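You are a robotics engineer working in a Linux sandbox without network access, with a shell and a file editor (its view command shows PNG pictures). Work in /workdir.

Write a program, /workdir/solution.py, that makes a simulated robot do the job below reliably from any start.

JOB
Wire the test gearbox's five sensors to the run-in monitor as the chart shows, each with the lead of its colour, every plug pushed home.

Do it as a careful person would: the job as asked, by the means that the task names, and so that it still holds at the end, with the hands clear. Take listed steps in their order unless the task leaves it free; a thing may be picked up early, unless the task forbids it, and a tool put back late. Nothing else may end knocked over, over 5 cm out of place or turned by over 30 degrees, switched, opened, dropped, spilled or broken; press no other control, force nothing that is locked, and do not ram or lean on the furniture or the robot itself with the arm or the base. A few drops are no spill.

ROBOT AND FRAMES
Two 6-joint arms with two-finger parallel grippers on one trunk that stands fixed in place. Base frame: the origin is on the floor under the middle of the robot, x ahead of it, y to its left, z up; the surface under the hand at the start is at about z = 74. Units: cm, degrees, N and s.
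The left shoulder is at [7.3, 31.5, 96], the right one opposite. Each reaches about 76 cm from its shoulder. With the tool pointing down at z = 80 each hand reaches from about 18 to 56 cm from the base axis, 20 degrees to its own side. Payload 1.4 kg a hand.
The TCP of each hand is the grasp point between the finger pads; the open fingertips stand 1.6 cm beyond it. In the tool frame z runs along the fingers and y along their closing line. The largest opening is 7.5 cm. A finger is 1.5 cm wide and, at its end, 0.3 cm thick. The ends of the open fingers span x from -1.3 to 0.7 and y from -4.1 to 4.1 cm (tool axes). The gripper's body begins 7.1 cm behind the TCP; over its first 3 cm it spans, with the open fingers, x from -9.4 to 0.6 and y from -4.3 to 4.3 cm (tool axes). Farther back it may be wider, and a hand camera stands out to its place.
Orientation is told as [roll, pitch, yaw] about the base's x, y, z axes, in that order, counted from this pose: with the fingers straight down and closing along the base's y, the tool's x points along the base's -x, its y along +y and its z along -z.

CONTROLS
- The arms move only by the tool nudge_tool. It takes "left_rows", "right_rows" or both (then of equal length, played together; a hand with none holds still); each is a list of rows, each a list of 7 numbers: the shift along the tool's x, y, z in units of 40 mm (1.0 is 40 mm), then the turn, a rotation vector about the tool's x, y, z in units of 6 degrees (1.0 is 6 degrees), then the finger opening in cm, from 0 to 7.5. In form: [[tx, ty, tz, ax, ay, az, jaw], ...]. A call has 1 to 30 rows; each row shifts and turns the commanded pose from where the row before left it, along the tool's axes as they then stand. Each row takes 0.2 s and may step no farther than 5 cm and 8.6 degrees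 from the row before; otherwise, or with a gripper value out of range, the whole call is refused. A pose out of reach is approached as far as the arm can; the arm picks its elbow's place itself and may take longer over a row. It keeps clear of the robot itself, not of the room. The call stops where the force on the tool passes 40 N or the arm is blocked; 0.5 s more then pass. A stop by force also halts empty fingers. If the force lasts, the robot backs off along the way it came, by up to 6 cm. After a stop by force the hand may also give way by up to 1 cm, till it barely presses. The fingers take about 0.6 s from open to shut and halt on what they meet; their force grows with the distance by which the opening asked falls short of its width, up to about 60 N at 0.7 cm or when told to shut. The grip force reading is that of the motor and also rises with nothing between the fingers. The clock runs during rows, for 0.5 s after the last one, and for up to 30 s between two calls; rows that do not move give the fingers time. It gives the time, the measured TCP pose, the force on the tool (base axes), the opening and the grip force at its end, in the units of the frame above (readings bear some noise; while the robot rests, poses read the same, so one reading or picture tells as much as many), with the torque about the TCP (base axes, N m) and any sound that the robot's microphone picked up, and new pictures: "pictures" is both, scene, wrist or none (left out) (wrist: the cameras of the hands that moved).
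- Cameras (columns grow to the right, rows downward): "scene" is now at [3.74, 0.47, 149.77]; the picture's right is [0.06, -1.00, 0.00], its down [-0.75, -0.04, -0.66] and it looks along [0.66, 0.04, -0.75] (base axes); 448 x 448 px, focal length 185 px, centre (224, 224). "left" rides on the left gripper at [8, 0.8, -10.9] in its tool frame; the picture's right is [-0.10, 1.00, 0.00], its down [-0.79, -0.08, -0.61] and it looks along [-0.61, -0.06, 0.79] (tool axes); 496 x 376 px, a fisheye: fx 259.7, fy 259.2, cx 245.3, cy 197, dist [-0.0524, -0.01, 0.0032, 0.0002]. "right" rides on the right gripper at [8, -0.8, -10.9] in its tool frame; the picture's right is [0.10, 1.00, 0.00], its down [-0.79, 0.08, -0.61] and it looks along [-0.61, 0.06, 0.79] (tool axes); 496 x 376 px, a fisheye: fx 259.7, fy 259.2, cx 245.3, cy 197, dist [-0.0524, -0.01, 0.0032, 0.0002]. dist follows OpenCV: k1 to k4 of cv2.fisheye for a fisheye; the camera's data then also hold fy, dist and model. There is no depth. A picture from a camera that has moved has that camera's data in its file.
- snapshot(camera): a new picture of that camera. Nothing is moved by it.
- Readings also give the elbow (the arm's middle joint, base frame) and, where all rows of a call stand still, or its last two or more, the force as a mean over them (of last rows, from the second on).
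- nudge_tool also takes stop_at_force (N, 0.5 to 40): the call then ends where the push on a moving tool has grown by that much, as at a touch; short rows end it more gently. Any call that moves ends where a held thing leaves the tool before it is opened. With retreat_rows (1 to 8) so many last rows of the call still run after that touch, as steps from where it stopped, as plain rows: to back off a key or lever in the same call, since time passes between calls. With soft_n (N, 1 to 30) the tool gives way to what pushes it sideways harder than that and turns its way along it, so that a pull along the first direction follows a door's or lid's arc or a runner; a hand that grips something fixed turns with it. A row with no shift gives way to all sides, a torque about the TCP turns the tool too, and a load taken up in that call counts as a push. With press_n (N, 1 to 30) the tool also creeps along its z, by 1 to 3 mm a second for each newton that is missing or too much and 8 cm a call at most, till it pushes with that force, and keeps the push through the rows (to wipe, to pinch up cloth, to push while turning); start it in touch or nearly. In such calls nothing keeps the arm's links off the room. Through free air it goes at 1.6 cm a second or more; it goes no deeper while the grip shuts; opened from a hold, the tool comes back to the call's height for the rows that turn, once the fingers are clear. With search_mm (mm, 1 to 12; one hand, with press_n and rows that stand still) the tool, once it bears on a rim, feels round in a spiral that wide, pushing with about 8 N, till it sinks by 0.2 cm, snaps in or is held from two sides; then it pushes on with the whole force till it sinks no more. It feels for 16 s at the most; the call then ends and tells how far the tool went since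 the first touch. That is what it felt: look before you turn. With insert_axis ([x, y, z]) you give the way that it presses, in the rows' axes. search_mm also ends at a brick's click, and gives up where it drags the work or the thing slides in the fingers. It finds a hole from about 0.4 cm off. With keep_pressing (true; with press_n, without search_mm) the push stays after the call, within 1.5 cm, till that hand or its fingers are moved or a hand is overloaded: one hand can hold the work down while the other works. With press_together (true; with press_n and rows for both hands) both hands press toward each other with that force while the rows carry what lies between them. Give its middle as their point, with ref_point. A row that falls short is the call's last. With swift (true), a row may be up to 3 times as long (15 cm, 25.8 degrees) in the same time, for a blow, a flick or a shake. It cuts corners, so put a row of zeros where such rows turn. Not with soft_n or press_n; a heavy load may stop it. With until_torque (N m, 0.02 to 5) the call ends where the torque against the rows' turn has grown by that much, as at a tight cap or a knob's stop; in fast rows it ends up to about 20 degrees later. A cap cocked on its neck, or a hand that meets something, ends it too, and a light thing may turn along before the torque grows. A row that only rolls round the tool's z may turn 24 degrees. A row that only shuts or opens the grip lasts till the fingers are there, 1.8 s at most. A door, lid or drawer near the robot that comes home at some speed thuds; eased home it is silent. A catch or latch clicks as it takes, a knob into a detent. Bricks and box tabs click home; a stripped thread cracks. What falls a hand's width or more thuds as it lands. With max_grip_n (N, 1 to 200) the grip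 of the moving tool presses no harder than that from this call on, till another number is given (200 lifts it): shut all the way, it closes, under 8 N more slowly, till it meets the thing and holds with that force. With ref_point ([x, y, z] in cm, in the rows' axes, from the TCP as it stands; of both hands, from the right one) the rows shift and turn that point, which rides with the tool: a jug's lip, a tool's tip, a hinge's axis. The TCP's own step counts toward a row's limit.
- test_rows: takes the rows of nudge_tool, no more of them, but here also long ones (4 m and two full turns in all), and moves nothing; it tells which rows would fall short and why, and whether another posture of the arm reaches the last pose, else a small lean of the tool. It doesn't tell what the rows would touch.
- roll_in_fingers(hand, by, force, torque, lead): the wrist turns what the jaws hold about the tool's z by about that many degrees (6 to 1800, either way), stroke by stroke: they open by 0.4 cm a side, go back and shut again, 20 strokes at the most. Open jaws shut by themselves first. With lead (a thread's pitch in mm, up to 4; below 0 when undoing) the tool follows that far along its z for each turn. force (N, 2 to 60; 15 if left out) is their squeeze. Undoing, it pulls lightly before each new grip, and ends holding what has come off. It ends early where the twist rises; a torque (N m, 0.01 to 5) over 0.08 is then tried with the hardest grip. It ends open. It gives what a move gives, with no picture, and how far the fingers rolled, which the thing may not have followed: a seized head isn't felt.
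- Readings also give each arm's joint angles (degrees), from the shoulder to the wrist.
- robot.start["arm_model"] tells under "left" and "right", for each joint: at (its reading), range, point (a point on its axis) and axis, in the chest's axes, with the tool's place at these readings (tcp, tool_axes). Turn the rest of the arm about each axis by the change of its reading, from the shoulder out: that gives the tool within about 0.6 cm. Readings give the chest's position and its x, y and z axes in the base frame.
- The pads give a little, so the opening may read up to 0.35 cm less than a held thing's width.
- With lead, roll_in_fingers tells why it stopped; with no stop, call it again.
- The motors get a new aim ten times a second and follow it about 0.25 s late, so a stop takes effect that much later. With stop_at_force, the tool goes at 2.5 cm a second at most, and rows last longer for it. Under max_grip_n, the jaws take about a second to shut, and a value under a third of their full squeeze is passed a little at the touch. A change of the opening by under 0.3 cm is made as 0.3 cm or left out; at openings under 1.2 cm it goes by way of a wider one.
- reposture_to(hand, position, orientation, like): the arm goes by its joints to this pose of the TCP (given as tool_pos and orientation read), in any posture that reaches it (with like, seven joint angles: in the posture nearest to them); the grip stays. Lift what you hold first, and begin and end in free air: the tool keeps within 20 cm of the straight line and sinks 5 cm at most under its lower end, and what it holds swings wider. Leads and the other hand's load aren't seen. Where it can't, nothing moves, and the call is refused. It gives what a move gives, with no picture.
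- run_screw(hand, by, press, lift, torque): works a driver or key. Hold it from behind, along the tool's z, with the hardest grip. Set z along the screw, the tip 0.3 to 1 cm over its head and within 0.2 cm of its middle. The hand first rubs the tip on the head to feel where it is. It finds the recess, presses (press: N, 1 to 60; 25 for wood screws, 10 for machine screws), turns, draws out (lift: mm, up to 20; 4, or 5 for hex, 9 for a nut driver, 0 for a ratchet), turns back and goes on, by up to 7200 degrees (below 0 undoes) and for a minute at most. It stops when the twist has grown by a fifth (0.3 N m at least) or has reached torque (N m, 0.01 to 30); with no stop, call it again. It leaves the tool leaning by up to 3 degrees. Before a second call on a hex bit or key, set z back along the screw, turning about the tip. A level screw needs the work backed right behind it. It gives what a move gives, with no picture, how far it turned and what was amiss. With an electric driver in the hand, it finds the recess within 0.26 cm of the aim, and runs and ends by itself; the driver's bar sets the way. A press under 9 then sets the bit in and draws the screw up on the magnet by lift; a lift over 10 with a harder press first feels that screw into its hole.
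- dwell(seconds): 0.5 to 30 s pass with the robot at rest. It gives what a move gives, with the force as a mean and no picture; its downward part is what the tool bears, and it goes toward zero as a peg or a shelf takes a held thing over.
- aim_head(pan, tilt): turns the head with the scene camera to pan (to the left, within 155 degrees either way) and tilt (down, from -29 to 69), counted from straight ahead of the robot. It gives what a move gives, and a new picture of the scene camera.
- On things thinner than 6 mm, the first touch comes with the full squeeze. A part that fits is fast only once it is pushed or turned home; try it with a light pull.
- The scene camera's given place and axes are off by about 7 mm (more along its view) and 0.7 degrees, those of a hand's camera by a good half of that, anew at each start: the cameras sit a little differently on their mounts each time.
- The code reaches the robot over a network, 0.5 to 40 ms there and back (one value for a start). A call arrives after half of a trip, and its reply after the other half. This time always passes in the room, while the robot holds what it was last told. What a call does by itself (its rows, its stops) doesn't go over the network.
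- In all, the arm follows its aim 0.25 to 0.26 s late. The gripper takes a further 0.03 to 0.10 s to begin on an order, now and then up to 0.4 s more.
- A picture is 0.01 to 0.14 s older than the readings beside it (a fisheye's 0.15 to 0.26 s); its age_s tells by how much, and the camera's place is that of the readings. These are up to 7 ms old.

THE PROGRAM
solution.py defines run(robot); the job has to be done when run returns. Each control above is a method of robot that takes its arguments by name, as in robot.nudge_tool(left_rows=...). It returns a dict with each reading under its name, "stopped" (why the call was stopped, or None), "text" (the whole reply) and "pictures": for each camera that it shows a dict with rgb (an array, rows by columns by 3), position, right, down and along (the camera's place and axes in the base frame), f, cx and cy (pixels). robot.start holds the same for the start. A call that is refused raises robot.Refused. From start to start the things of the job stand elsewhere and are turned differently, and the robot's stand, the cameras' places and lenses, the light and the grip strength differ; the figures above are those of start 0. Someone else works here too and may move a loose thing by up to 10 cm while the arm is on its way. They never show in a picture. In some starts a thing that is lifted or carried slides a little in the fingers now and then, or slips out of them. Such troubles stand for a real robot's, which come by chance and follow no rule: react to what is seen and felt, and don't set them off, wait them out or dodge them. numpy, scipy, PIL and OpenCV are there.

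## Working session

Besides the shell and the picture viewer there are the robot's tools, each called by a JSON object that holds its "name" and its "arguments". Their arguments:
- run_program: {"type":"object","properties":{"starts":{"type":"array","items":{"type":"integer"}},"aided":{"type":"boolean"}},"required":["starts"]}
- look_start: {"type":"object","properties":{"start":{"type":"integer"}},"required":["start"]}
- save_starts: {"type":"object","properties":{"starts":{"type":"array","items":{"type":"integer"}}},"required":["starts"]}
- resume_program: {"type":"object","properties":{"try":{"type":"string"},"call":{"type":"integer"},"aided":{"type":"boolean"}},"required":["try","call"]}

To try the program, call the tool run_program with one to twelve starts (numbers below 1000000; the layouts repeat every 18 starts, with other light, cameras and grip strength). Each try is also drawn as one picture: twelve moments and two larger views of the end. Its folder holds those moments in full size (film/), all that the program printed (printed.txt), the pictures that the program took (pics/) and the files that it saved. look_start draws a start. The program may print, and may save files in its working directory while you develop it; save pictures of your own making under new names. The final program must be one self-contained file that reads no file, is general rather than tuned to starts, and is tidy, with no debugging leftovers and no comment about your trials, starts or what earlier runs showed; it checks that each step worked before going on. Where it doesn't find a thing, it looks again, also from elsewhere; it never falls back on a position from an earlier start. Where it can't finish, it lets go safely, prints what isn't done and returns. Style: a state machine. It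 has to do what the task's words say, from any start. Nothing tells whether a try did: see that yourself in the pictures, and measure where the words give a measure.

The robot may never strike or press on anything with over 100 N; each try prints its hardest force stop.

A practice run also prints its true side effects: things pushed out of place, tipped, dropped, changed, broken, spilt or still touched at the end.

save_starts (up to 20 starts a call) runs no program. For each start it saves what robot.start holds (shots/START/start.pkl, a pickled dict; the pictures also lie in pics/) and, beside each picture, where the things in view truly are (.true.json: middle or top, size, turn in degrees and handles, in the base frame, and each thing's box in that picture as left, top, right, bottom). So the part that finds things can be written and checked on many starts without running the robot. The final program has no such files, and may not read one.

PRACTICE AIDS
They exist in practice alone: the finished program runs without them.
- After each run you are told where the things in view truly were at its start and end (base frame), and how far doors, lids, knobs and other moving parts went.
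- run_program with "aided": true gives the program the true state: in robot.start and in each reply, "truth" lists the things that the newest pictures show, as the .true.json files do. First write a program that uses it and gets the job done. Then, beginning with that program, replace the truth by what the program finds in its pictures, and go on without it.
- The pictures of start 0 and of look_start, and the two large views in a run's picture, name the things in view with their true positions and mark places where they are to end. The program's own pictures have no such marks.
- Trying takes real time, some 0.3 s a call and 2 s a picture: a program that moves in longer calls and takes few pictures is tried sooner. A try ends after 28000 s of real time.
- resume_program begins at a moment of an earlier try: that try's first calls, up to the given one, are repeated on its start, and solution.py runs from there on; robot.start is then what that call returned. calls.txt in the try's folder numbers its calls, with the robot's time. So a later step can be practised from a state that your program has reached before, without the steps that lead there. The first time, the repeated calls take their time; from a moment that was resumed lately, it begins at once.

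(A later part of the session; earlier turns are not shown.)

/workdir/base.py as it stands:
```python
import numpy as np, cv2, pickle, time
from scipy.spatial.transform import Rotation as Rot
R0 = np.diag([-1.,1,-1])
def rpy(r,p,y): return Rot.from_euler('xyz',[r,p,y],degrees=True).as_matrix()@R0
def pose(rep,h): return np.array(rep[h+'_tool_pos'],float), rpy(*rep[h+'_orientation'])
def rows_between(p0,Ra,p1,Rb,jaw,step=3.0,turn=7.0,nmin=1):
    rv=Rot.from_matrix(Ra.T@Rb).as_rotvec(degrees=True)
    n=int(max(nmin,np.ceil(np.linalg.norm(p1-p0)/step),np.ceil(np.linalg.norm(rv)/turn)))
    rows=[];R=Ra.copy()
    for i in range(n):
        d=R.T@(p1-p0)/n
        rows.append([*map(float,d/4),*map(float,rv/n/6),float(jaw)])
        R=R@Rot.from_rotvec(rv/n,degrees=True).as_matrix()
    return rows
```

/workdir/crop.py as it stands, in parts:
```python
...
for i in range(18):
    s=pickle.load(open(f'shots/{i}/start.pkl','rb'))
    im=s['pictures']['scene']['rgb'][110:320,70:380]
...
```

{"name": "run_program", "arguments": {"starts": [0], "aided": true}}

```text
start 0: the program ran to its end; ended at 17 s after 12 calls; force stops 0; side effects: none; picture: runs/003_start0/film.png
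truly, at the start (base frame, cm): yellow lead middle [55.6, -32.2, 74.3]; yellow plug middle [37.6, -28.8, 74.7], turned -81.0 degrees; yellow plug middle [38.4, -33.5, 74.7], turned -81.0 degrees; red lead middle [65.4, 47.9, 74.3]; red plug middle [47.8, 51.6, 74.7], turned -94.0 degrees; red plug middle [47.4, 46.8, 74.7], turned -94.0 degrees; blue lead middle [52.2, -49.5, 74.3]; blue plug middle [35.9, -41.8, 74.7], turned -108.0 degrees; blue plug middle [34.4, -46.4, 74.7], turned -108.0 degrees; green lead middle [52.2, 36.1, 74.3]; green plug middle [35.5, 40.1, 74.7], turned -109.0 degrees; green plug middle [33.9, 35.6, 74.7], turned -109.0 degrees; white lead middle [54.3, 56.7, 74.3]; white plug middle [36.5, 59.9, 74.7], turned -92.0 degrees; white plug middle [36.3, 55.1, 74.7], turned -92.0 degrees
truly, at the end (base frame, cm): yellow lead middle [55.6, -32.2, 74.3]; yellow plug middle [37.6, -28.8, 74.7], turned -81.0 degrees; yellow plug middle [38.4, -33.5, 74.7], turned -81.0 degrees; red lead middle [65.4, 47.9, 74.3]; red plug middle [47.8, 51.6, 74.7], turned -94.0 degrees; red plug middle [47.4, 46.8, 74.7], turned -94.0 degrees; blue lead middle [52.2, -49.5, 74.3]; green lead middle [52.2, 36.1, 74.3]; green plug middle [35.5, 40.1, 74.7], turned -109.0 degrees; green plug middle [33.9, 35.6, 74.7], turned -109.0 degrees; white lead middle [54.3, 56.7, 74.3]; white plug middle [36.3, 55.1, 74.7], turned -92.0 degrees
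me': 'red plug', 'centre': [47.8, 51.6, 74.7], 'size': [1.5, 1.5, 6.0], 'yaw': -94.0, 'tilt': 90, 'foot_top_z': [74.0, 75.5]}, {'name': 'red plug', 'centre': [47.4, 46.8, 74.7], 'size': [1.5, 1.5, 6.0], 'yaw': -94.0, 'tilt': 90, 'foot_top_z': [74.0, 75.5]}, {'name': 'blue lead', 'centre': [52.2, -49.5, 74.3], 'corners': [[62.8, -55.4, 74.2], [63.7, -51.1, 74.2], [39.7, -43.0, 74.7], [38.2, -47.6, 74.7]], 'top_z': 74.7}, {'name': 'blue plug', 'centre': [35.9, -41.8, 74.7], 'size': [1.5, 1.5, 6.0], 'yaw': -108.0, 'tilt': 90, 'foot_top_z': [74.0, 75.5]}, {'name': 'blue plug', 'centre': [34.4, -46.4, 74.7], 'size': [1.5, 1.5, 6.0], 'yaw': -108.0, 'tilt': 90, 'foot_top_z': [74.0, 75.5]}, {'name': 'green lead', 'centre': [52.2, 36.1, 74.3], 'corners': [[37.7, 34.3, 74.7], [63.7, 34.4, 74.2], [64.1, 39.0, 74.2], [39.2, 38.8, 74.7]], 'top_z': 74.7}, {'name': 'green plug', 'centre': [35.5, 40.1, 74.7], 'size': [1.5, 1.5, 6.0], 'yaw': -109.0, 'tilt': 90, 'foot_top_z': [74.0, 75.5]}, {'name': 'green plug', 'centre': [33.9, 35.6, 74.7], 'size': [1.5, 1.5, 6.0], 'yaw': -109.0, 'tilt': 90, 'foot_top_z': [74.0, 75.5]}, {'name': 'white lead', 'centre': [54.3, 56.7, 74.3], 'corners': [[40.3, 54.9, 74.7], [65.9, 54.0, 74.2], [65.8, 59.0, 74.2], [40.5, 59.7, 74.7]], 'top_z': 74.7}, {'name': 'white plug', 'centre': [36.5, 59.9, 74.7], 'size': [1.5, 1.5, 6.0], 'yaw': -92.0, 'tilt': 90, 'foot_top_z': [74.0, 75.5]}, {'name': 'white plug', 'centre': [36.3, 55.1, 74.7], 'size': [1.5, 1.5, 6.0], 'yaw': -92.0, 'tilt': 90, 'foot_top_z': [74.0, 75.5]}]
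left [42, 9, 80] [0, -30, 0] -> [41.88, 8.56, 81.25] [-1.9, -32.3, -2.4] [-2.0, 1.2, 0.7] [33.9, 26.1, 0.0, 115.9, 8.8, 104.5, 27.1] None 9.1 1.37
left [42, 9, 80] [0, -30, 0] -> [41.72, 9.1, 79.86] [0.3, -29.5, 0.1] [-2.4, 3.0, 1.0] [33.8, 29.4, 0.0, 113.1, 12.5, 106.2, 30.4] None 10.3 1.44
left [35, 30, 88] [0, 0, 0] -> [35.03, 29.9, 86.99] [1.9, 0.0, 2.9] [-0.1, 0.3, -1.9] [0.7, 18.4, 0.0, 108.9, 52.9, 91.9, 3.7] None 12.5 1.0
right [35, -15, 86] [0, -20, 0] -> [34.35, -15.21, 85.49] [-0.2, -16.9, 2.1] [2.9, 2.0, 0.7] [28.2, 11.7, 0.0, 120.6, 32.5, 97.6, 25.1] None 14.2 1.38
right [42, -15, 80] [0, -30, 0] -> [42.15, -14.75, 81.23] [1.3, -31.2, -2.5] [-1.0, -0.2, 1.0] [25.7, 22.0, 0.0, 121.8, 7.6, 103.0, 24.5] None 15.5 1.15
right [42, -8, 80] [0, -30, 0] -> [42.97, -8.35, 80.38] [0.0, -32.4, 0.4] [-4.7, -2.9, 2.6] [34.2, 29.8, 0.0, 112.1, 10.3, 107.4, 29.5] None 16.9 1.28
dict_keys(['stopped', 'text', 'taken', 'truth', 'pictures'])
```

```bash
cd /workdir; ls runs/003_start0 runs/003_start0/*/; cut -c1-250 runs/003_start0/printed.txt; cat runs/003_start0/calls.txt | cut -c1-200
```

```text
runs/003_start0:
calls.txt
film
film.png
log.pkl
pics
printed.txt
solution.py

runs/003_start0/film/:
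00_0s.png
01_0s.png
02_6s.png
03_6s.png
04_6s.png
05_12s.png
06_12s.png
07_17s.png
08_17s.png
09_17s.png
10_17s.png
11_17s.png

runs/003_start0/pics/:
000_left.json
000_left.png
000_right.json
000_right.png
000_scene.json
000_scene.png
001_left.json
001_left.png
004_left.json
004_left.png
006_left.json
006_left.png
007_left.json
007_left.png
008_left.json
008_left.png
011_right.json
011_right.png
012_right.json
012_right.png
013_right.json
013_right.png
013_scene.json
013_scene.png
014_right.json
014_right.png
/workdir/runs/003_start0 ['.link', 'solution.py', 'printed.txt', 'pics'] True
left [35, 15, 86] [0, -20, 0] -> [34.21, 15.42, 85.69] [-0.3, -18.7, -1.8] [-1.2, 0.8, 0.2] [28.1, 9.5, 0.0, 122.9, 30.5, 97.9, 25.1] None 3.5 2.38
left [35, 15, 86] [0, -20, 0] -> [35.39, 14.91, 86.22] [-0.1, -20.7, 0.7] [-2.7, 2.6, -0.9] [28.7, 10.4, 0.0, 120.8, 30.5, 99.9, 27.8] None 4.3 0.35
time: 4.3
left_tool_pos: [35.39, 14.91, 86.22]
left_orientation: [-0.1, -20.7, 0.7]
left_contact_force: [-2.7, 2.6, -0.9]
left_ft_torque: [-0.01, 0.0, -0.03]
left_gripper_width: 7.5
left_grasp_force: 0.0
left_joint angles: [28.7, 10.4, 0.0, 120.8, 30.5, 99.9, 27.8]
left_elbow: [11.9, 26.69, 122.02]
right_tool_pos: [39.78, -30.05, 88.29]
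right_orientation: [0.9, -0.3, 0.4]
right_contact_force: [0.7, 0.2, -0.1]
right_ft_torque: [-0.02, -0.02, 0.03]
right_gripper_width: 7.5
right_grasp_force: 0.0
right_joint angles: [-0.4, 26.8, 0.0, 93.7, 59.2, 89.1, -0.8]
right_elbow: [19.89, -30.09, 119.6]
left joints allow a turn about the tool's z of: [150.0, -90.0]
chest position: [0.01, -0.01, 96.0]
chest axes: [[1.0, 0.0, 0.0], [0.0, 1.0, 0.0], [0.0, 0.0, 1.0]]
head pan, tilt: [3.2, 48.8]
left [35, 15, 86] [0, -20, 0] -> [35.38, 14.85, 86.14] [0.2, -20.8, 0.9] [-2.6, 1.2, 0.1] [28.9, 10.5, 0.0, 120.7, 30.6, 100.3, 28.2] None 5.0 0.31
left [42, 15, 80] [0, -30, 0] -> [41.57, 14.4, 80.42] [-1.0, -28.9, 0.8] [0.5, -0.4, 1.8] [26.1, 23.5, 0.0, 121.0, 8.9, 101.7, 23.9] None 6.3 1.19
left [42, 22, 80] [0, -30, 0] -> [42.06, 22.67, 78.94] [2.1, -29.1, 0.9] [1.9, -0.3, -0.9] [14.1, 22.3, 0.0, 128.0, 2.0, 99.2, 13.2] None 7.5 1.12
[{'name': 'yellow lead', 'centre': [55.6, -32.2, 74.3], 'corners': [[66.3, -37.1, 74.2], [67.4, -32.1, 74.2], [41.5, -28.1, 74.7], [42.3, -32.8, 74.7]], 'top_z': 74.7}, {'name': 'yellow plug', 'centre': [37.6, -28.8, 74.7], 'size': [1.5, 1.5, 6.0], '
left [42, 9, 80] [0, -30, 0] -> [41.88, 8.56, 81.25] [-1.9, -32.3, -2.4] [-2.0, 1.2, 0.7] [33.9, 26.1, 0.0, 115.9, 8.8, 104.5, 27.1] None 9.1 1.37
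left [42, 9, 80] [0, -30, 0] -> [41.72, 9.1, 79.86] [0.3, -29.5, 0.1] [-2.4, 3.0, 1.0] [33.8, 29.4, 0.0, 113.1, 12.5, 106.2, 30.4] None 10.3 1.44
left [35, 30, 88] [0, 0, 0] -> [35.03, 29.9, 86.99] [1.9, 0.0, 2.9] [-0.1, 0.3, -1.9] [0.7, 18.4, 0.0, 108.9, 52.9, 91.9, 3.7] None 12.5 1.0
right [35, -15, 86] [0, -20, 0] -> [34.35, -15.21, 85.49] [-0.2, -16.9, 2.1] [2.9, 2.0, 0.7] [28.2, 11.7, 0.0, 120.6, 32.5, 97.6, 25.1] None 14.2 1.38
right [42, -15, 80] [0, -30, 0] -> [42.15, -14.75, 81.23] [1.3, -31.2, -2.5] [-1.0, -0.2, 1.0] [25.7, 22.0, 0.0, 121.8, 7.6, 103.0, 24.5] None 15.5 1.15
right [42, -8, 80] [0, -30, 0] -> [42.97, -8.35, 80.38] [0.0, -32.4, 0.4] [-4.7, -2.9, 2.6] [34.2, 29.8, 0.0, 112.1, 10.3, 107.4, 29.5] None 16.9 1.28
dict_keys(['stopped', 'text', 'taken', 'truth', 'pictures'])
1 3.5 s nudge_tool
2 4.3 s nudge_tool
3 5.0 s nudge_tool
4 6.3 s nudge_tool
5 7.5 s nudge_tool
6 9.1 s nudge_tool
7 10.3 s nudge_tool
8 12.5 s nudge_tool
9 14.2 s nudge_tool
10 15.5 s nudge_tool
11 16.9 s nudge_tool
12 16.9 s snapshot
```

View /workdir/runs/003_start0/film.png

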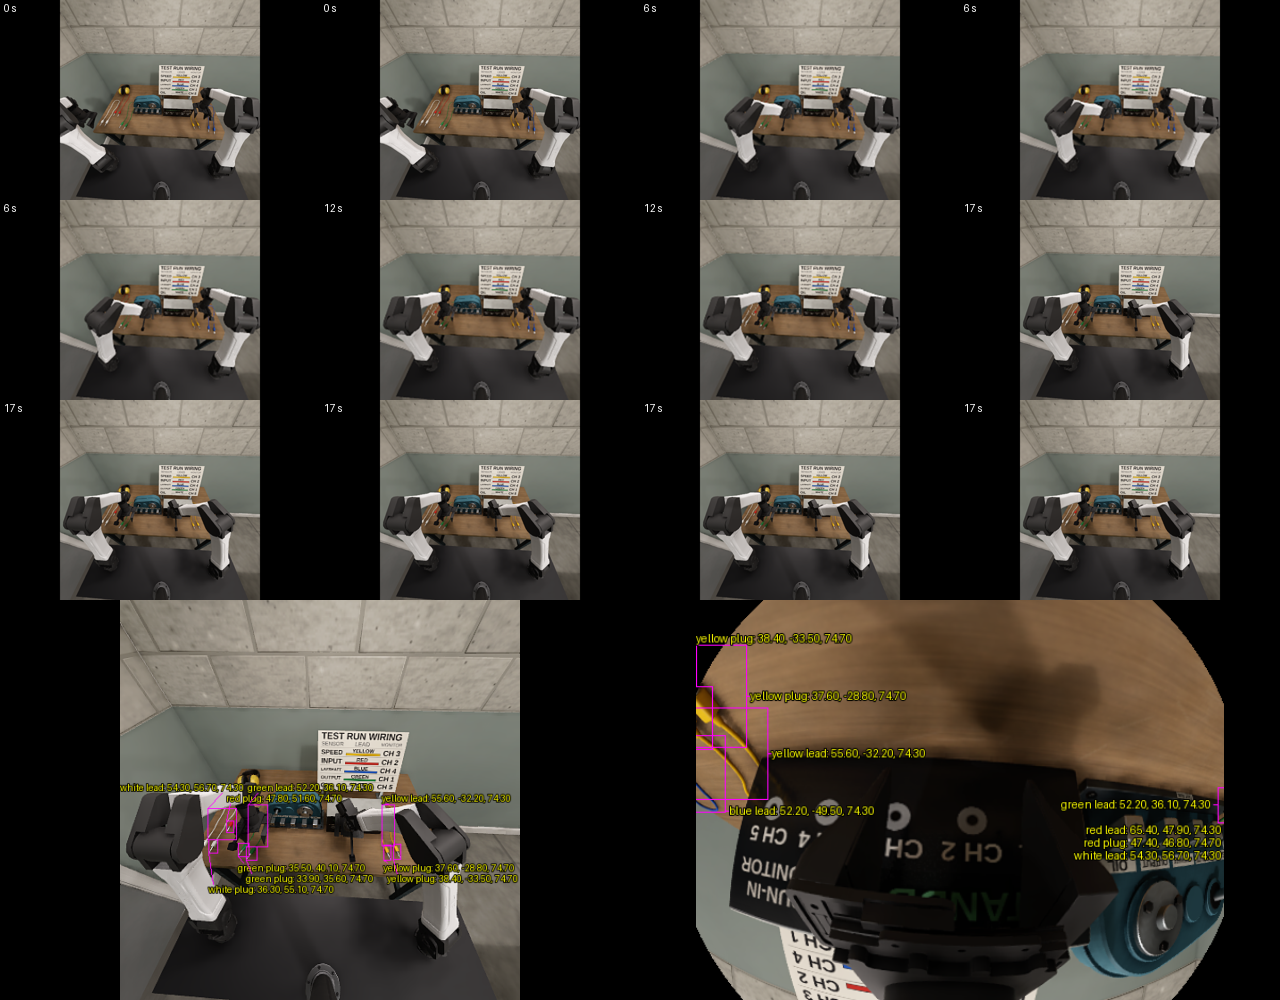

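```bash
cd /workdir; cat > mont.py <<'E'
import sys, cv2, numpy as np, glob, os
# usage: mont.py out cols scale files...
out,cols,sc=sys.argv[1],int(sys.argv[2]),float(sys.argv[3])
ims=[]
for f in sys.argv[4:]:
    im=cv2.imread(f)
    if im.shape[0]==376: im=im[::-1,::-1]
    else: im=cv2.resize(im[60:400],(496,376))
    im=cv2.resize(im,None,fx=sc,fy=sc,interpolation=cv2.INTER_CUBIC)
    cv2.putText(im,os.path.basename(f)[:-4],(3,14),0,0.5,(0,255,255),1)
    ims.append(im)
while len(ims)%cols: ims.append(np.zeros_like(ims[0]))
cv2.imwrite(out,np.vstack([np.hstack(ims[i:i+cols]) for i in range(0,len(ims),cols)]))
E
P=runs/003_start0/pics; python3 mont.py v/m.png 2 1.6 $P/001_left.png $P/004_left.png $P/007_left.png $P/008_left.png $P/011_right.png $P/012_right.png
```

```text
(no output)
```

View /workdir/v/m.png

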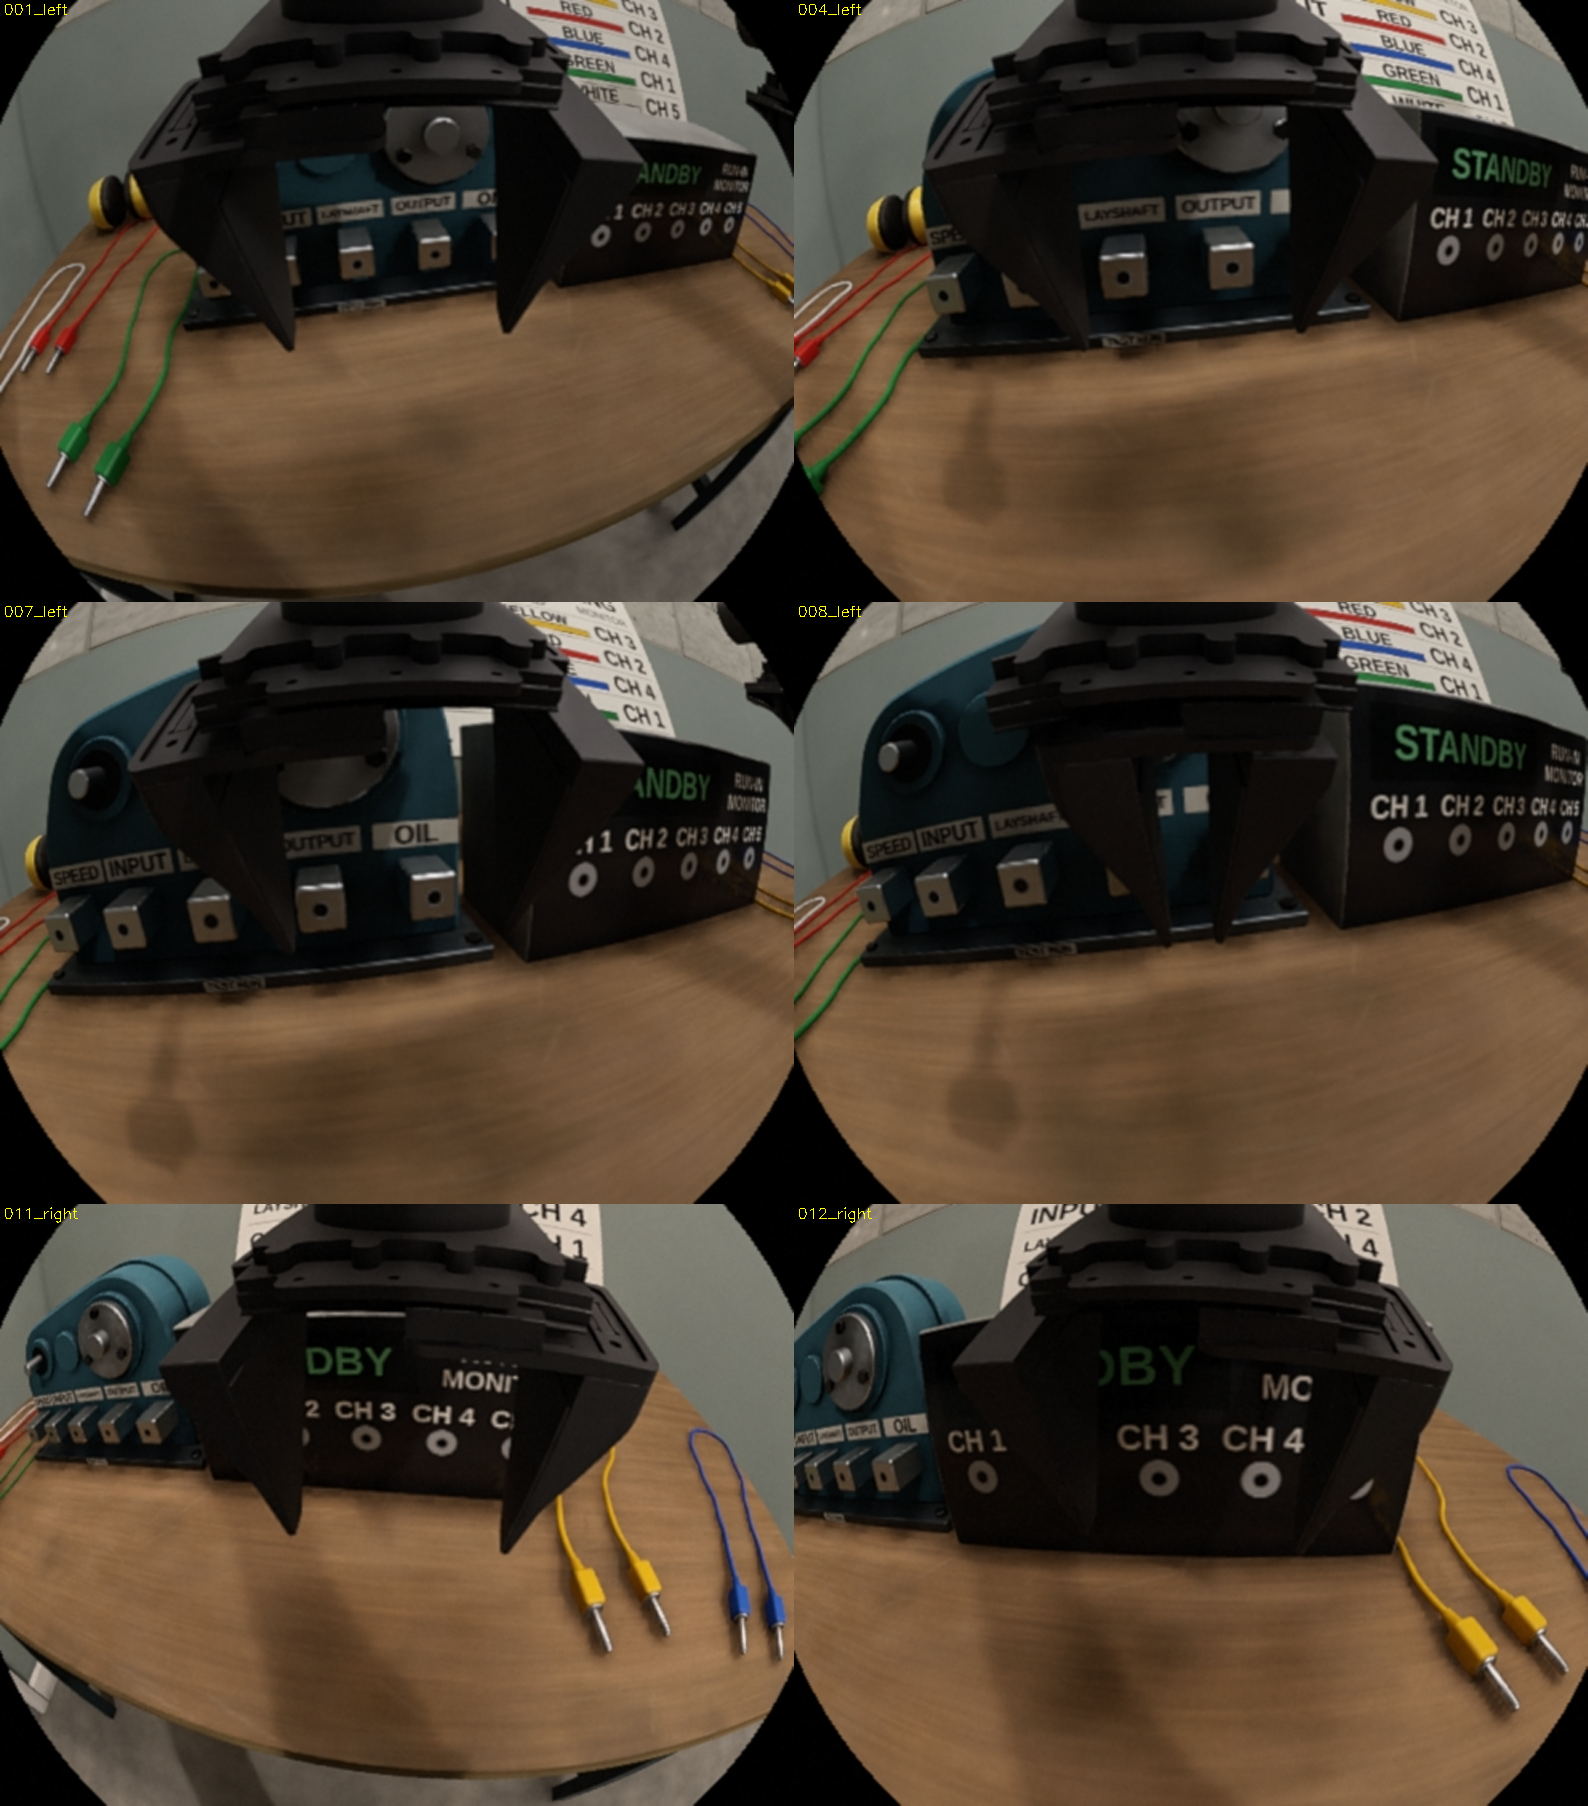

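```bash
cd /workdir; cat >> base.py <<'E'
def camR(p): return np.array([p['right'],p['down'],p['along']],float).T
def proj_cam(p,X):
    X=np.atleast_2d(X)
    if 'dist' in p:
        r=np.hypot(X[:,0],X[:,1]); th=np.arctan2(r,X[:,2]); k=p['dist']; t2=th*th
        td=th*(1+t2*(k[0]+t2*(k[1]+t2*(k[2]+t2*k[3])))); s=td/np.maximum(r,1e-9)
        return np.c_[p['cx']+p['f']*s*X[:,0],p['cy']+p['fy']*s*X[:,1]]
    return np.c_[p['cx']+p['f']*X[:,0]/X[:,2],p['cy']+p['f']*X[:,1]/X[:,2]]
def proj(p,X): return proj_cam(p,(np.atleast_2d(X)-p['position'])@camR(p))
def ray_cam(p,uv):
    uv=np.atleast_2d(np.array(uv,float))
    if 'dist' in p:
        x=(uv[:,0]-p['cx'])/p['f'];y=(uv[:,1]-p['cy'])/p['fy'];td=np.hypot(x,y);th=td.copy();k=p['dist']
        for _ in range(10):
            t2=th*th; th=td/(1+t2*(k[0]+t2*(k[1]+t2*(k[2]+t2*k[3]))))
        s=np.sin(th)/np.maximum(td,1e-9); return np.c_[x*s,y*s,np.cos(th)]
    d=np.c_[(uv[:,0]-p['cx'])/p['f'],(uv[:,1]-p['cy'])/p['f'],np.ones(len(uv))]
    return d/np.linalg.norm(d,axis=1)[:,None]
def ray(p,uv): return ray_cam(p,uv)@camR(p).T
def warp(p,origin,du,dv,w,h,interp=cv2.INTER_CUBIC):
    u,v=np.meshgrid(np.arange(w),np.arange(h))
    X=np.array(origin)+u.reshape(-1,1)*np.array(du)+v.reshape(-1,1)*np.array(dv)
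    m=proj(p,X).reshape(h,w,2).astype(np.float32)
    return cv2.remap(p['rgb'],m[...,0],m[...,1],interp)
E
cat > top.py <<'E'
from base import *
import json
ims=[]
for i in [0,2,4,9,10,11,13,14]:
    s=pickle.load(open(f'shots/{i}/start.pkl','rb')); p=s['pictures']['scene']
    im=warp(p,[95,75,74],[0,-.2,0],[-.2,0,0],750,370).copy()
    for x in range(30,91,10): cv2.line(im,(0,int((95-x)*5)),(750,int((95-x)*5)),(0,255,255),1) if x in(30,50) else None; cv2.putText(im,str(x),(2,int((95-x)*5)),0,.4,(255,255,0))
    for y in range(-70,71,10): cv2.putText(im,str(y),(int((75-y)*5),365),0,.35,(255,255,0)); cv2.line(im,(int((75-y)*5),345),(int((75-y)*5),355),(255,255,0))
    for t in json.load(open(f'shots/{i}/pics/000_scene.true.json'))['things']:
        if 'plug' in t['name']: cv2.circle(im,(int((75-t['centre'][1])*5),int((95-t['centre'][0])*5)),2,(255,0,255),-1)
    ims.append(im)
cv2.imwrite('v/m.png',np.vstack([np.hstack(ims[i:i+2]) for i in range(0,8,2)])[...,::-1])
E
python3 top.py
```

```text
(no output)
```

View /workdir/v/m.png

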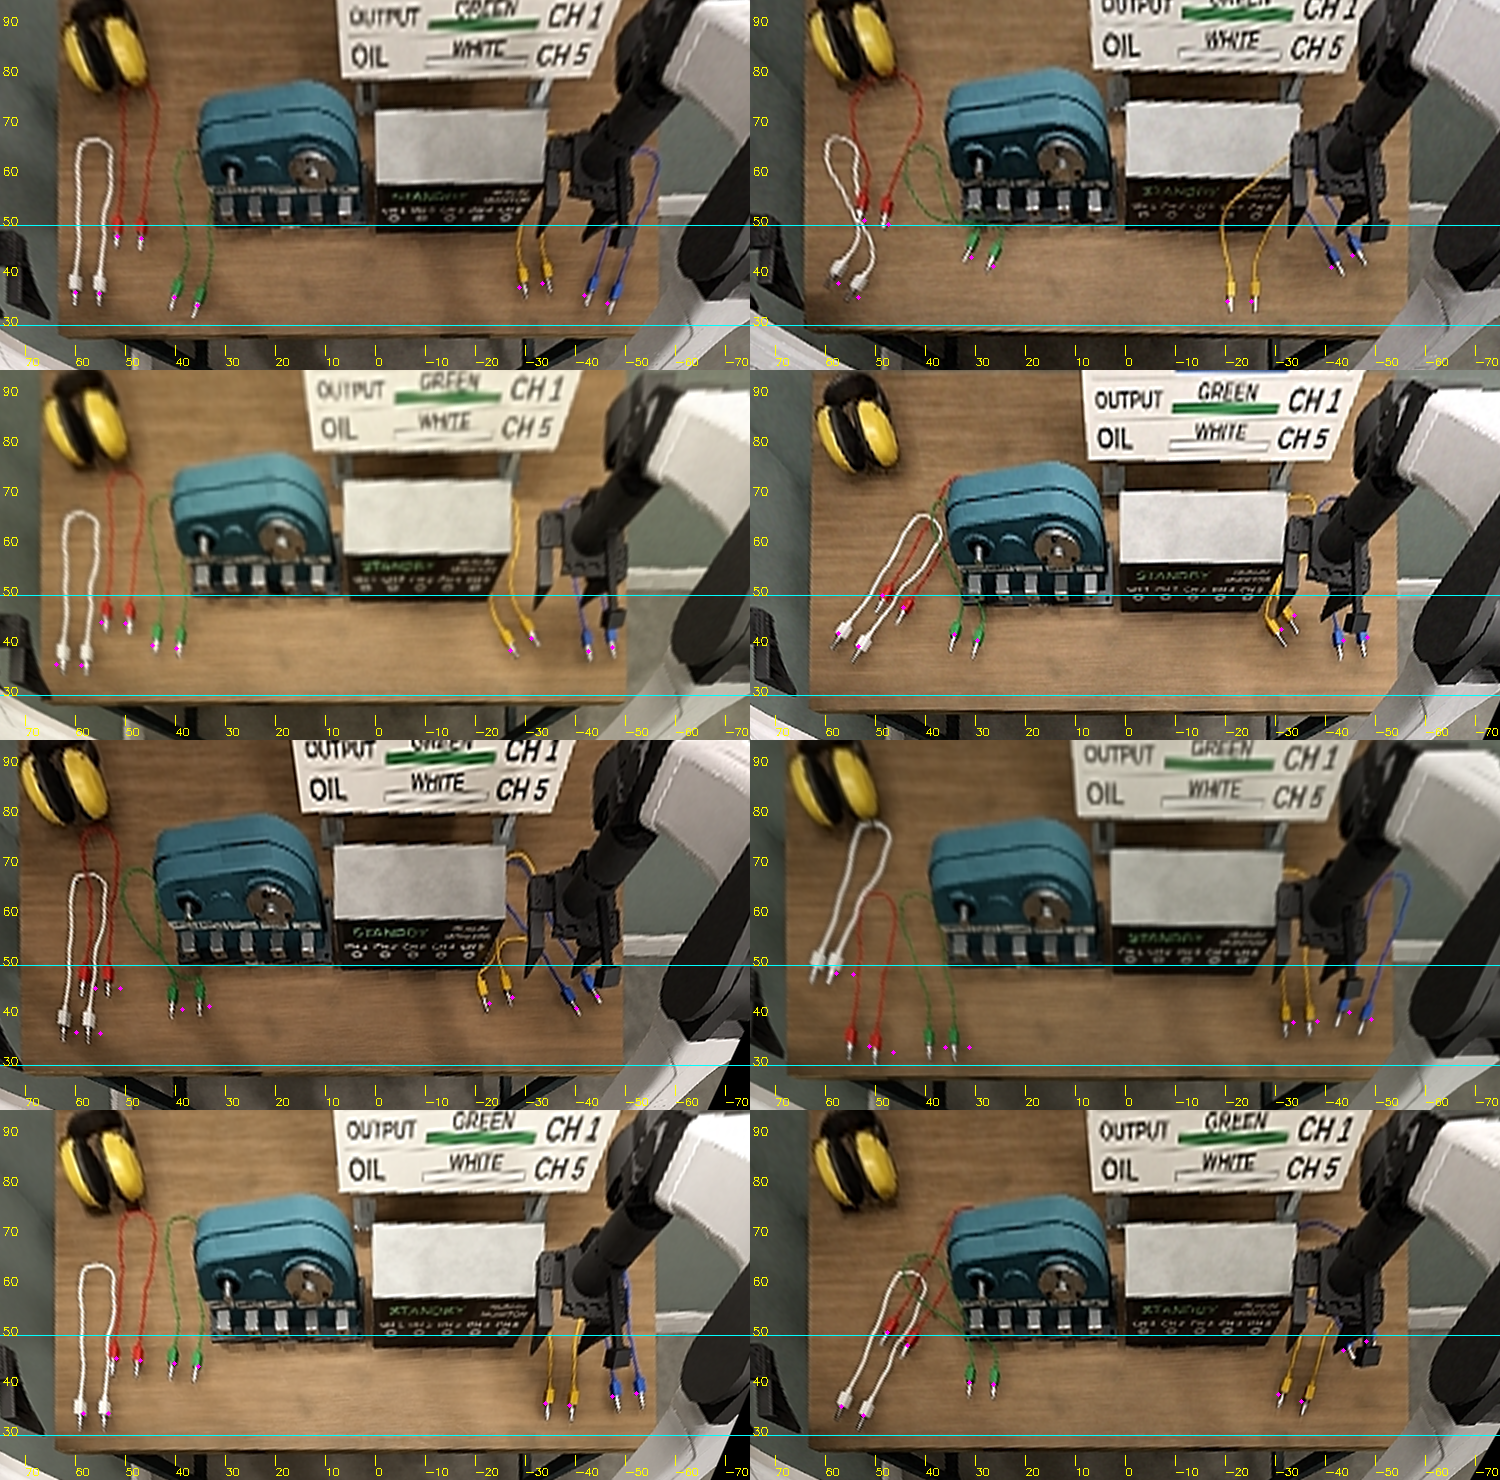

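```bash
cd /workdir; cat > solution.py <<'E'
import sys; sys.path.insert(0,'/workdir')
from base import *
def run(robot):
    st={'r':robot.start}; log=[]
    def show(h,r,tag): print(tag,'->',r[h+'_tool_pos'],r[h+'_orientation'],r[h+'_contact_force'],r[h+'_joint angles'],r['stopped'],r['time'])
    def go(h,p,o,jaw=7.5,pic=None):
        p0,Ra=pose(st['r'],h)
        kw={h+'_rows':rows_between(p0,Ra,np.array(p,float),rpy(*o),jaw)}
        if pic: kw['pictures']=pic
        r=robot.nudge_tool(**kw); st['r']=r; log.append((h,'go',r)); show(h,r,f'{h} {p} {o}')
    def step(h,d,jaw=7.5,pic=None,n=1):
        p0,Ra=pose(st['r'],h)
        kw={h+'_rows':[[*map(float,Ra.T@np.array(d)/4),0,0,0,jaw]]+[[0,0,0,0,0,0,jaw]]*(n-1)}
        if pic: kw['pictures']=pic
        r=robot.nudge_tool(**kw); st['r']=r; log.append((h,d,r))
        print('step',d,'moved',np.round(pose(r,h)[0]-p0,2),r[h+'_orientation'],r[h+'_contact_force'],r[h+'_joint angles'])
    h='left'
    go(h,[36,17,84],[0,-25,0])
    go(h,[42,17,79],[0,-25,0],pic='wrist')
    for k in range(3): step(h,[0,0,0])
    for ax in range(3):
        for s in (1,-1):
            for k in range(5):
                d=[0,0,0]; d[ax]=0.1*s
                step(h,d,pic='wrist' if k==4 else None)
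    for ax in range(3):
        for s in (1,-1,1,-1):
                d=[0,0,0]; d[ax]=0.3*s
                step(h,d)
    for y in (28,22,12,6,0,-6):
        go(h,[42,y,79],[0,-25,0],pic='wrist')
    go(h,[36,6,82],[0,-35,0],pic='wrist')
    go(h,[36,18,82],[0,-35,0],pic='wrist')
    go(h,[36,40,90],[0,0,0])
    h='right'
    go(h,[36,-20,86],[0,-25,0])
    for y in (-24,-18,-12,-6,0,6):
        go(h,[42,y,79],[0,-25,0],pic='wrist')
    go(h,[36,-6,82],[0,-35,0],pic='wrist')
    go(h,[36,-18,82],[0,-35,0],pic='wrist')
    go(h,[36,-18,92],[0,-75,0],pic='wrist')
    pickle.dump(log,open('log.pkl','wb'))
E
```

```text
(no output)
```

{"name": "run_program", "arguments": {"starts": [0]}}

```text
start 0: the program ran to its end; ended at 63 s after 66 calls; force stops 5, the hardest at 40 N; side effects: none; picture: runs/004_start0/film.png
truly, at the start (base frame, cm): yellow lead middle [55.6, -32.2, 74.3]; yellow plug middle [37.6, -28.8, 74.7], turned -81.0 degrees; yellow plug middle [38.4, -33.5, 74.7], turned -81.0 degrees; red lead middle [65.4, 47.9, 74.3]; red plug middle [47.8, 51.6, 74.7], turned -94.0 degrees; red plug middle [47.4, 46.8, 74.7], turned -94.0 degrees; blue lead middle [52.2, -49.5, 74.3]; blue plug middle [35.9, -41.8, 74.7], turned -108.0 degrees; blue plug middle [34.4, -46.4, 74.7], turned -108.0 degrees; green lead middle [52.2, 36.1, 74.3]; green plug middle [35.5, 40.1, 74.7], turned -109.0 degrees; green plug middle [33.9, 35.6, 74.7], turned -109.0 degrees; white lead middle [54.3, 56.7, 74.3]; white plug middle [36.5, 59.9, 74.7], turned -92.0 degrees; white plug middle [36.3, 55.1, 74.7], turned -92.0 degrees
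truly, at the end (base frame, cm): yellow lead middle [55.6, -32.2, 74.3]; yellow plug middle [37.6, -28.8, 74.7], turned -81.0 degrees; yellow plug middle [38.4, -33.5, 74.7], turned -81.0 degrees; red lead middle [65.4, 47.9, 74.3]; red plug middle [47.8, 51.6, 74.7], turned -94.0 degrees; red plug middle [47.4, 46.8, 74.7], turned -94.0 degrees; blue lead middle [52.2, -49.5, 74.3]; blue plug middle [35.9, -41.8, 74.7], turned -108.0 degrees; blue plug middle [34.4, -46.4, 74.7], turned -108.0 degrees; green lead middle [52.2, 36.1, 74.3]; green plug middle [35.5, 40.1, 74.7], turned -109.0 degrees; green plug middle [33.9, 35.6, 74.7], turned -109.0 degrees; white lead middle [54.3, 56.7, 74.3]; white plug middle [36.5, 59.9, 74.7], turned -92.0 degrees; white plug middle [36.3, 55.1, 74.7], turned -92.0 degrees
2] [0, -35, 0] -> [34.44, 13.7, 84.78] [11.9, -29.6, 3.7] [1.0, -3.2, 0.3] [39.2, 14.0, 0.0, 121.7, 30.2, 118.7, 42.5] None 45.8
left [36, 18, 82] [0, -35, 0] -> [35.67, 19.22, 81.83] [3.1, -34.1, 1.0] [1.0, -1.3, -1.2] [26.1, 6.8, 0.0, 141.7, 1.6, 107.6, 23.2] None 46.9
left [36, 40, 90] [0, 0, 0] -> [38.22, 39.65, 90.04] [-0.6, -5.3, -1.3] [-3.0, -0.8, -0.4] [-15.6, 20.7, 0.0, 97.5, 56.8, 87.9, -16.8] None 49.0
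right [36, -20, 86] [0, -25, 0] -> [34.83, -19.92, 85.37] [-0.4, -20.9, 2.4] [2.2, 1.0, -0.4] [20.5, 5.7, 0.0, 128.7, 25.8, 96.7, 17.0] None 50.3
right [42, -24, 79] [0, -25, 0] -> [41.77, -24.17, 80.21] [0.1, -26.6, -2.7] [-1.6, -1.0, 2.7] [10.5, 19.9, 0.0, 126.6, 7.4, 95.8, 11.8] stopped in row 4 (right hand): the force on the tool passed its limit at 40 N (the readings are from after the stop); the commanded pose is now the measured one 52.0
right [42, -18, 79] [0, -25, 0] -> [41.96, -21.3, 80.4] [0.1, -26.5, -2.0] [2.0, 2.7, 0.9] [15.1, 21.2, 0.0, 124.0, 9.3, 97.4, 15.4] stopped in row 3 (right hand): the force on the tool passed its limit at 40 N (the readings are from after the stop); the commanded pose is now the measured one 53.3
right [42, -12, 79] [0, -25, 0] -> [41.85, -15.33, 80.62] [-0.5, -25.5, -1.1] [-1.4, 0.1, 4.0] [24.5, 25.0, 0.0, 116.9, 15.0, 101.2, 23.4] stopped in row 4 (right hand): the force on the tool passed its limit at 40 N (the readings are from after the stop); the commanded pose is now the measured one 54.8
right [42, -6, 79] [0, -25, 0] -> [42.05, -11.97, 80.57] [0.1, -26.2, 0.1] [1.5, 4.0, 1.3] [28.8, 27.5, 0.0, 113.3, 15.9, 102.1, 26.2] stopped in row 4 (right hand): the force on the tool passed its limit at 40 N (the readings are from after the stop); the commanded pose is now the measured one 56.0
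right [42, 0, 79] [0, -25, 0] -> [42.15, -1.63, 80.56] [-1.1, -26.3, 0.3] [-6.1, -4.8, 5.6] [41.2, 39.5, 0.0, 92.6, 28.1, 107.7, 38.1] None 57.5
right [42, 6, 79] [0, -25, 0] -> [42.33, 3.46, 80.17] [-5.7, -26.3, -1.9] [-7.2, -7.8, 9.3] [46.9, 51.6, 0.0, 71.2, 43.6, 113.4, 47.2] None 58.7
right [36, -6, 82] [0, -35, 0] -> [35.3, -4.17, 77.38] [3.7, -29.5, 1.0] [1.9, 2.5, -1.2] [44.7, 28.9, 0.0, 121.7, 4.7, 107.1, 38.9] None 60.0
right [36, -18, 82] [0, -35, 0] -> [36.83, -17.43, 82.15] [2.6, -36.8, -2.0] [2.0, 2.0, -0.5] [26.2, 7.3, 0.0, 142.1, -3.8, 104.1, 23.0] None 61.5
right [36, -18, 92] [0, -75, 0] -> [36.07, -17.74, 91.87] [4.3, -74.5, -1.8] [1.8, 0.3, 1.3] [37.0, -15.5, 0.0, 166.6, -42.7, 122.9, 11.5] None 63.5
```

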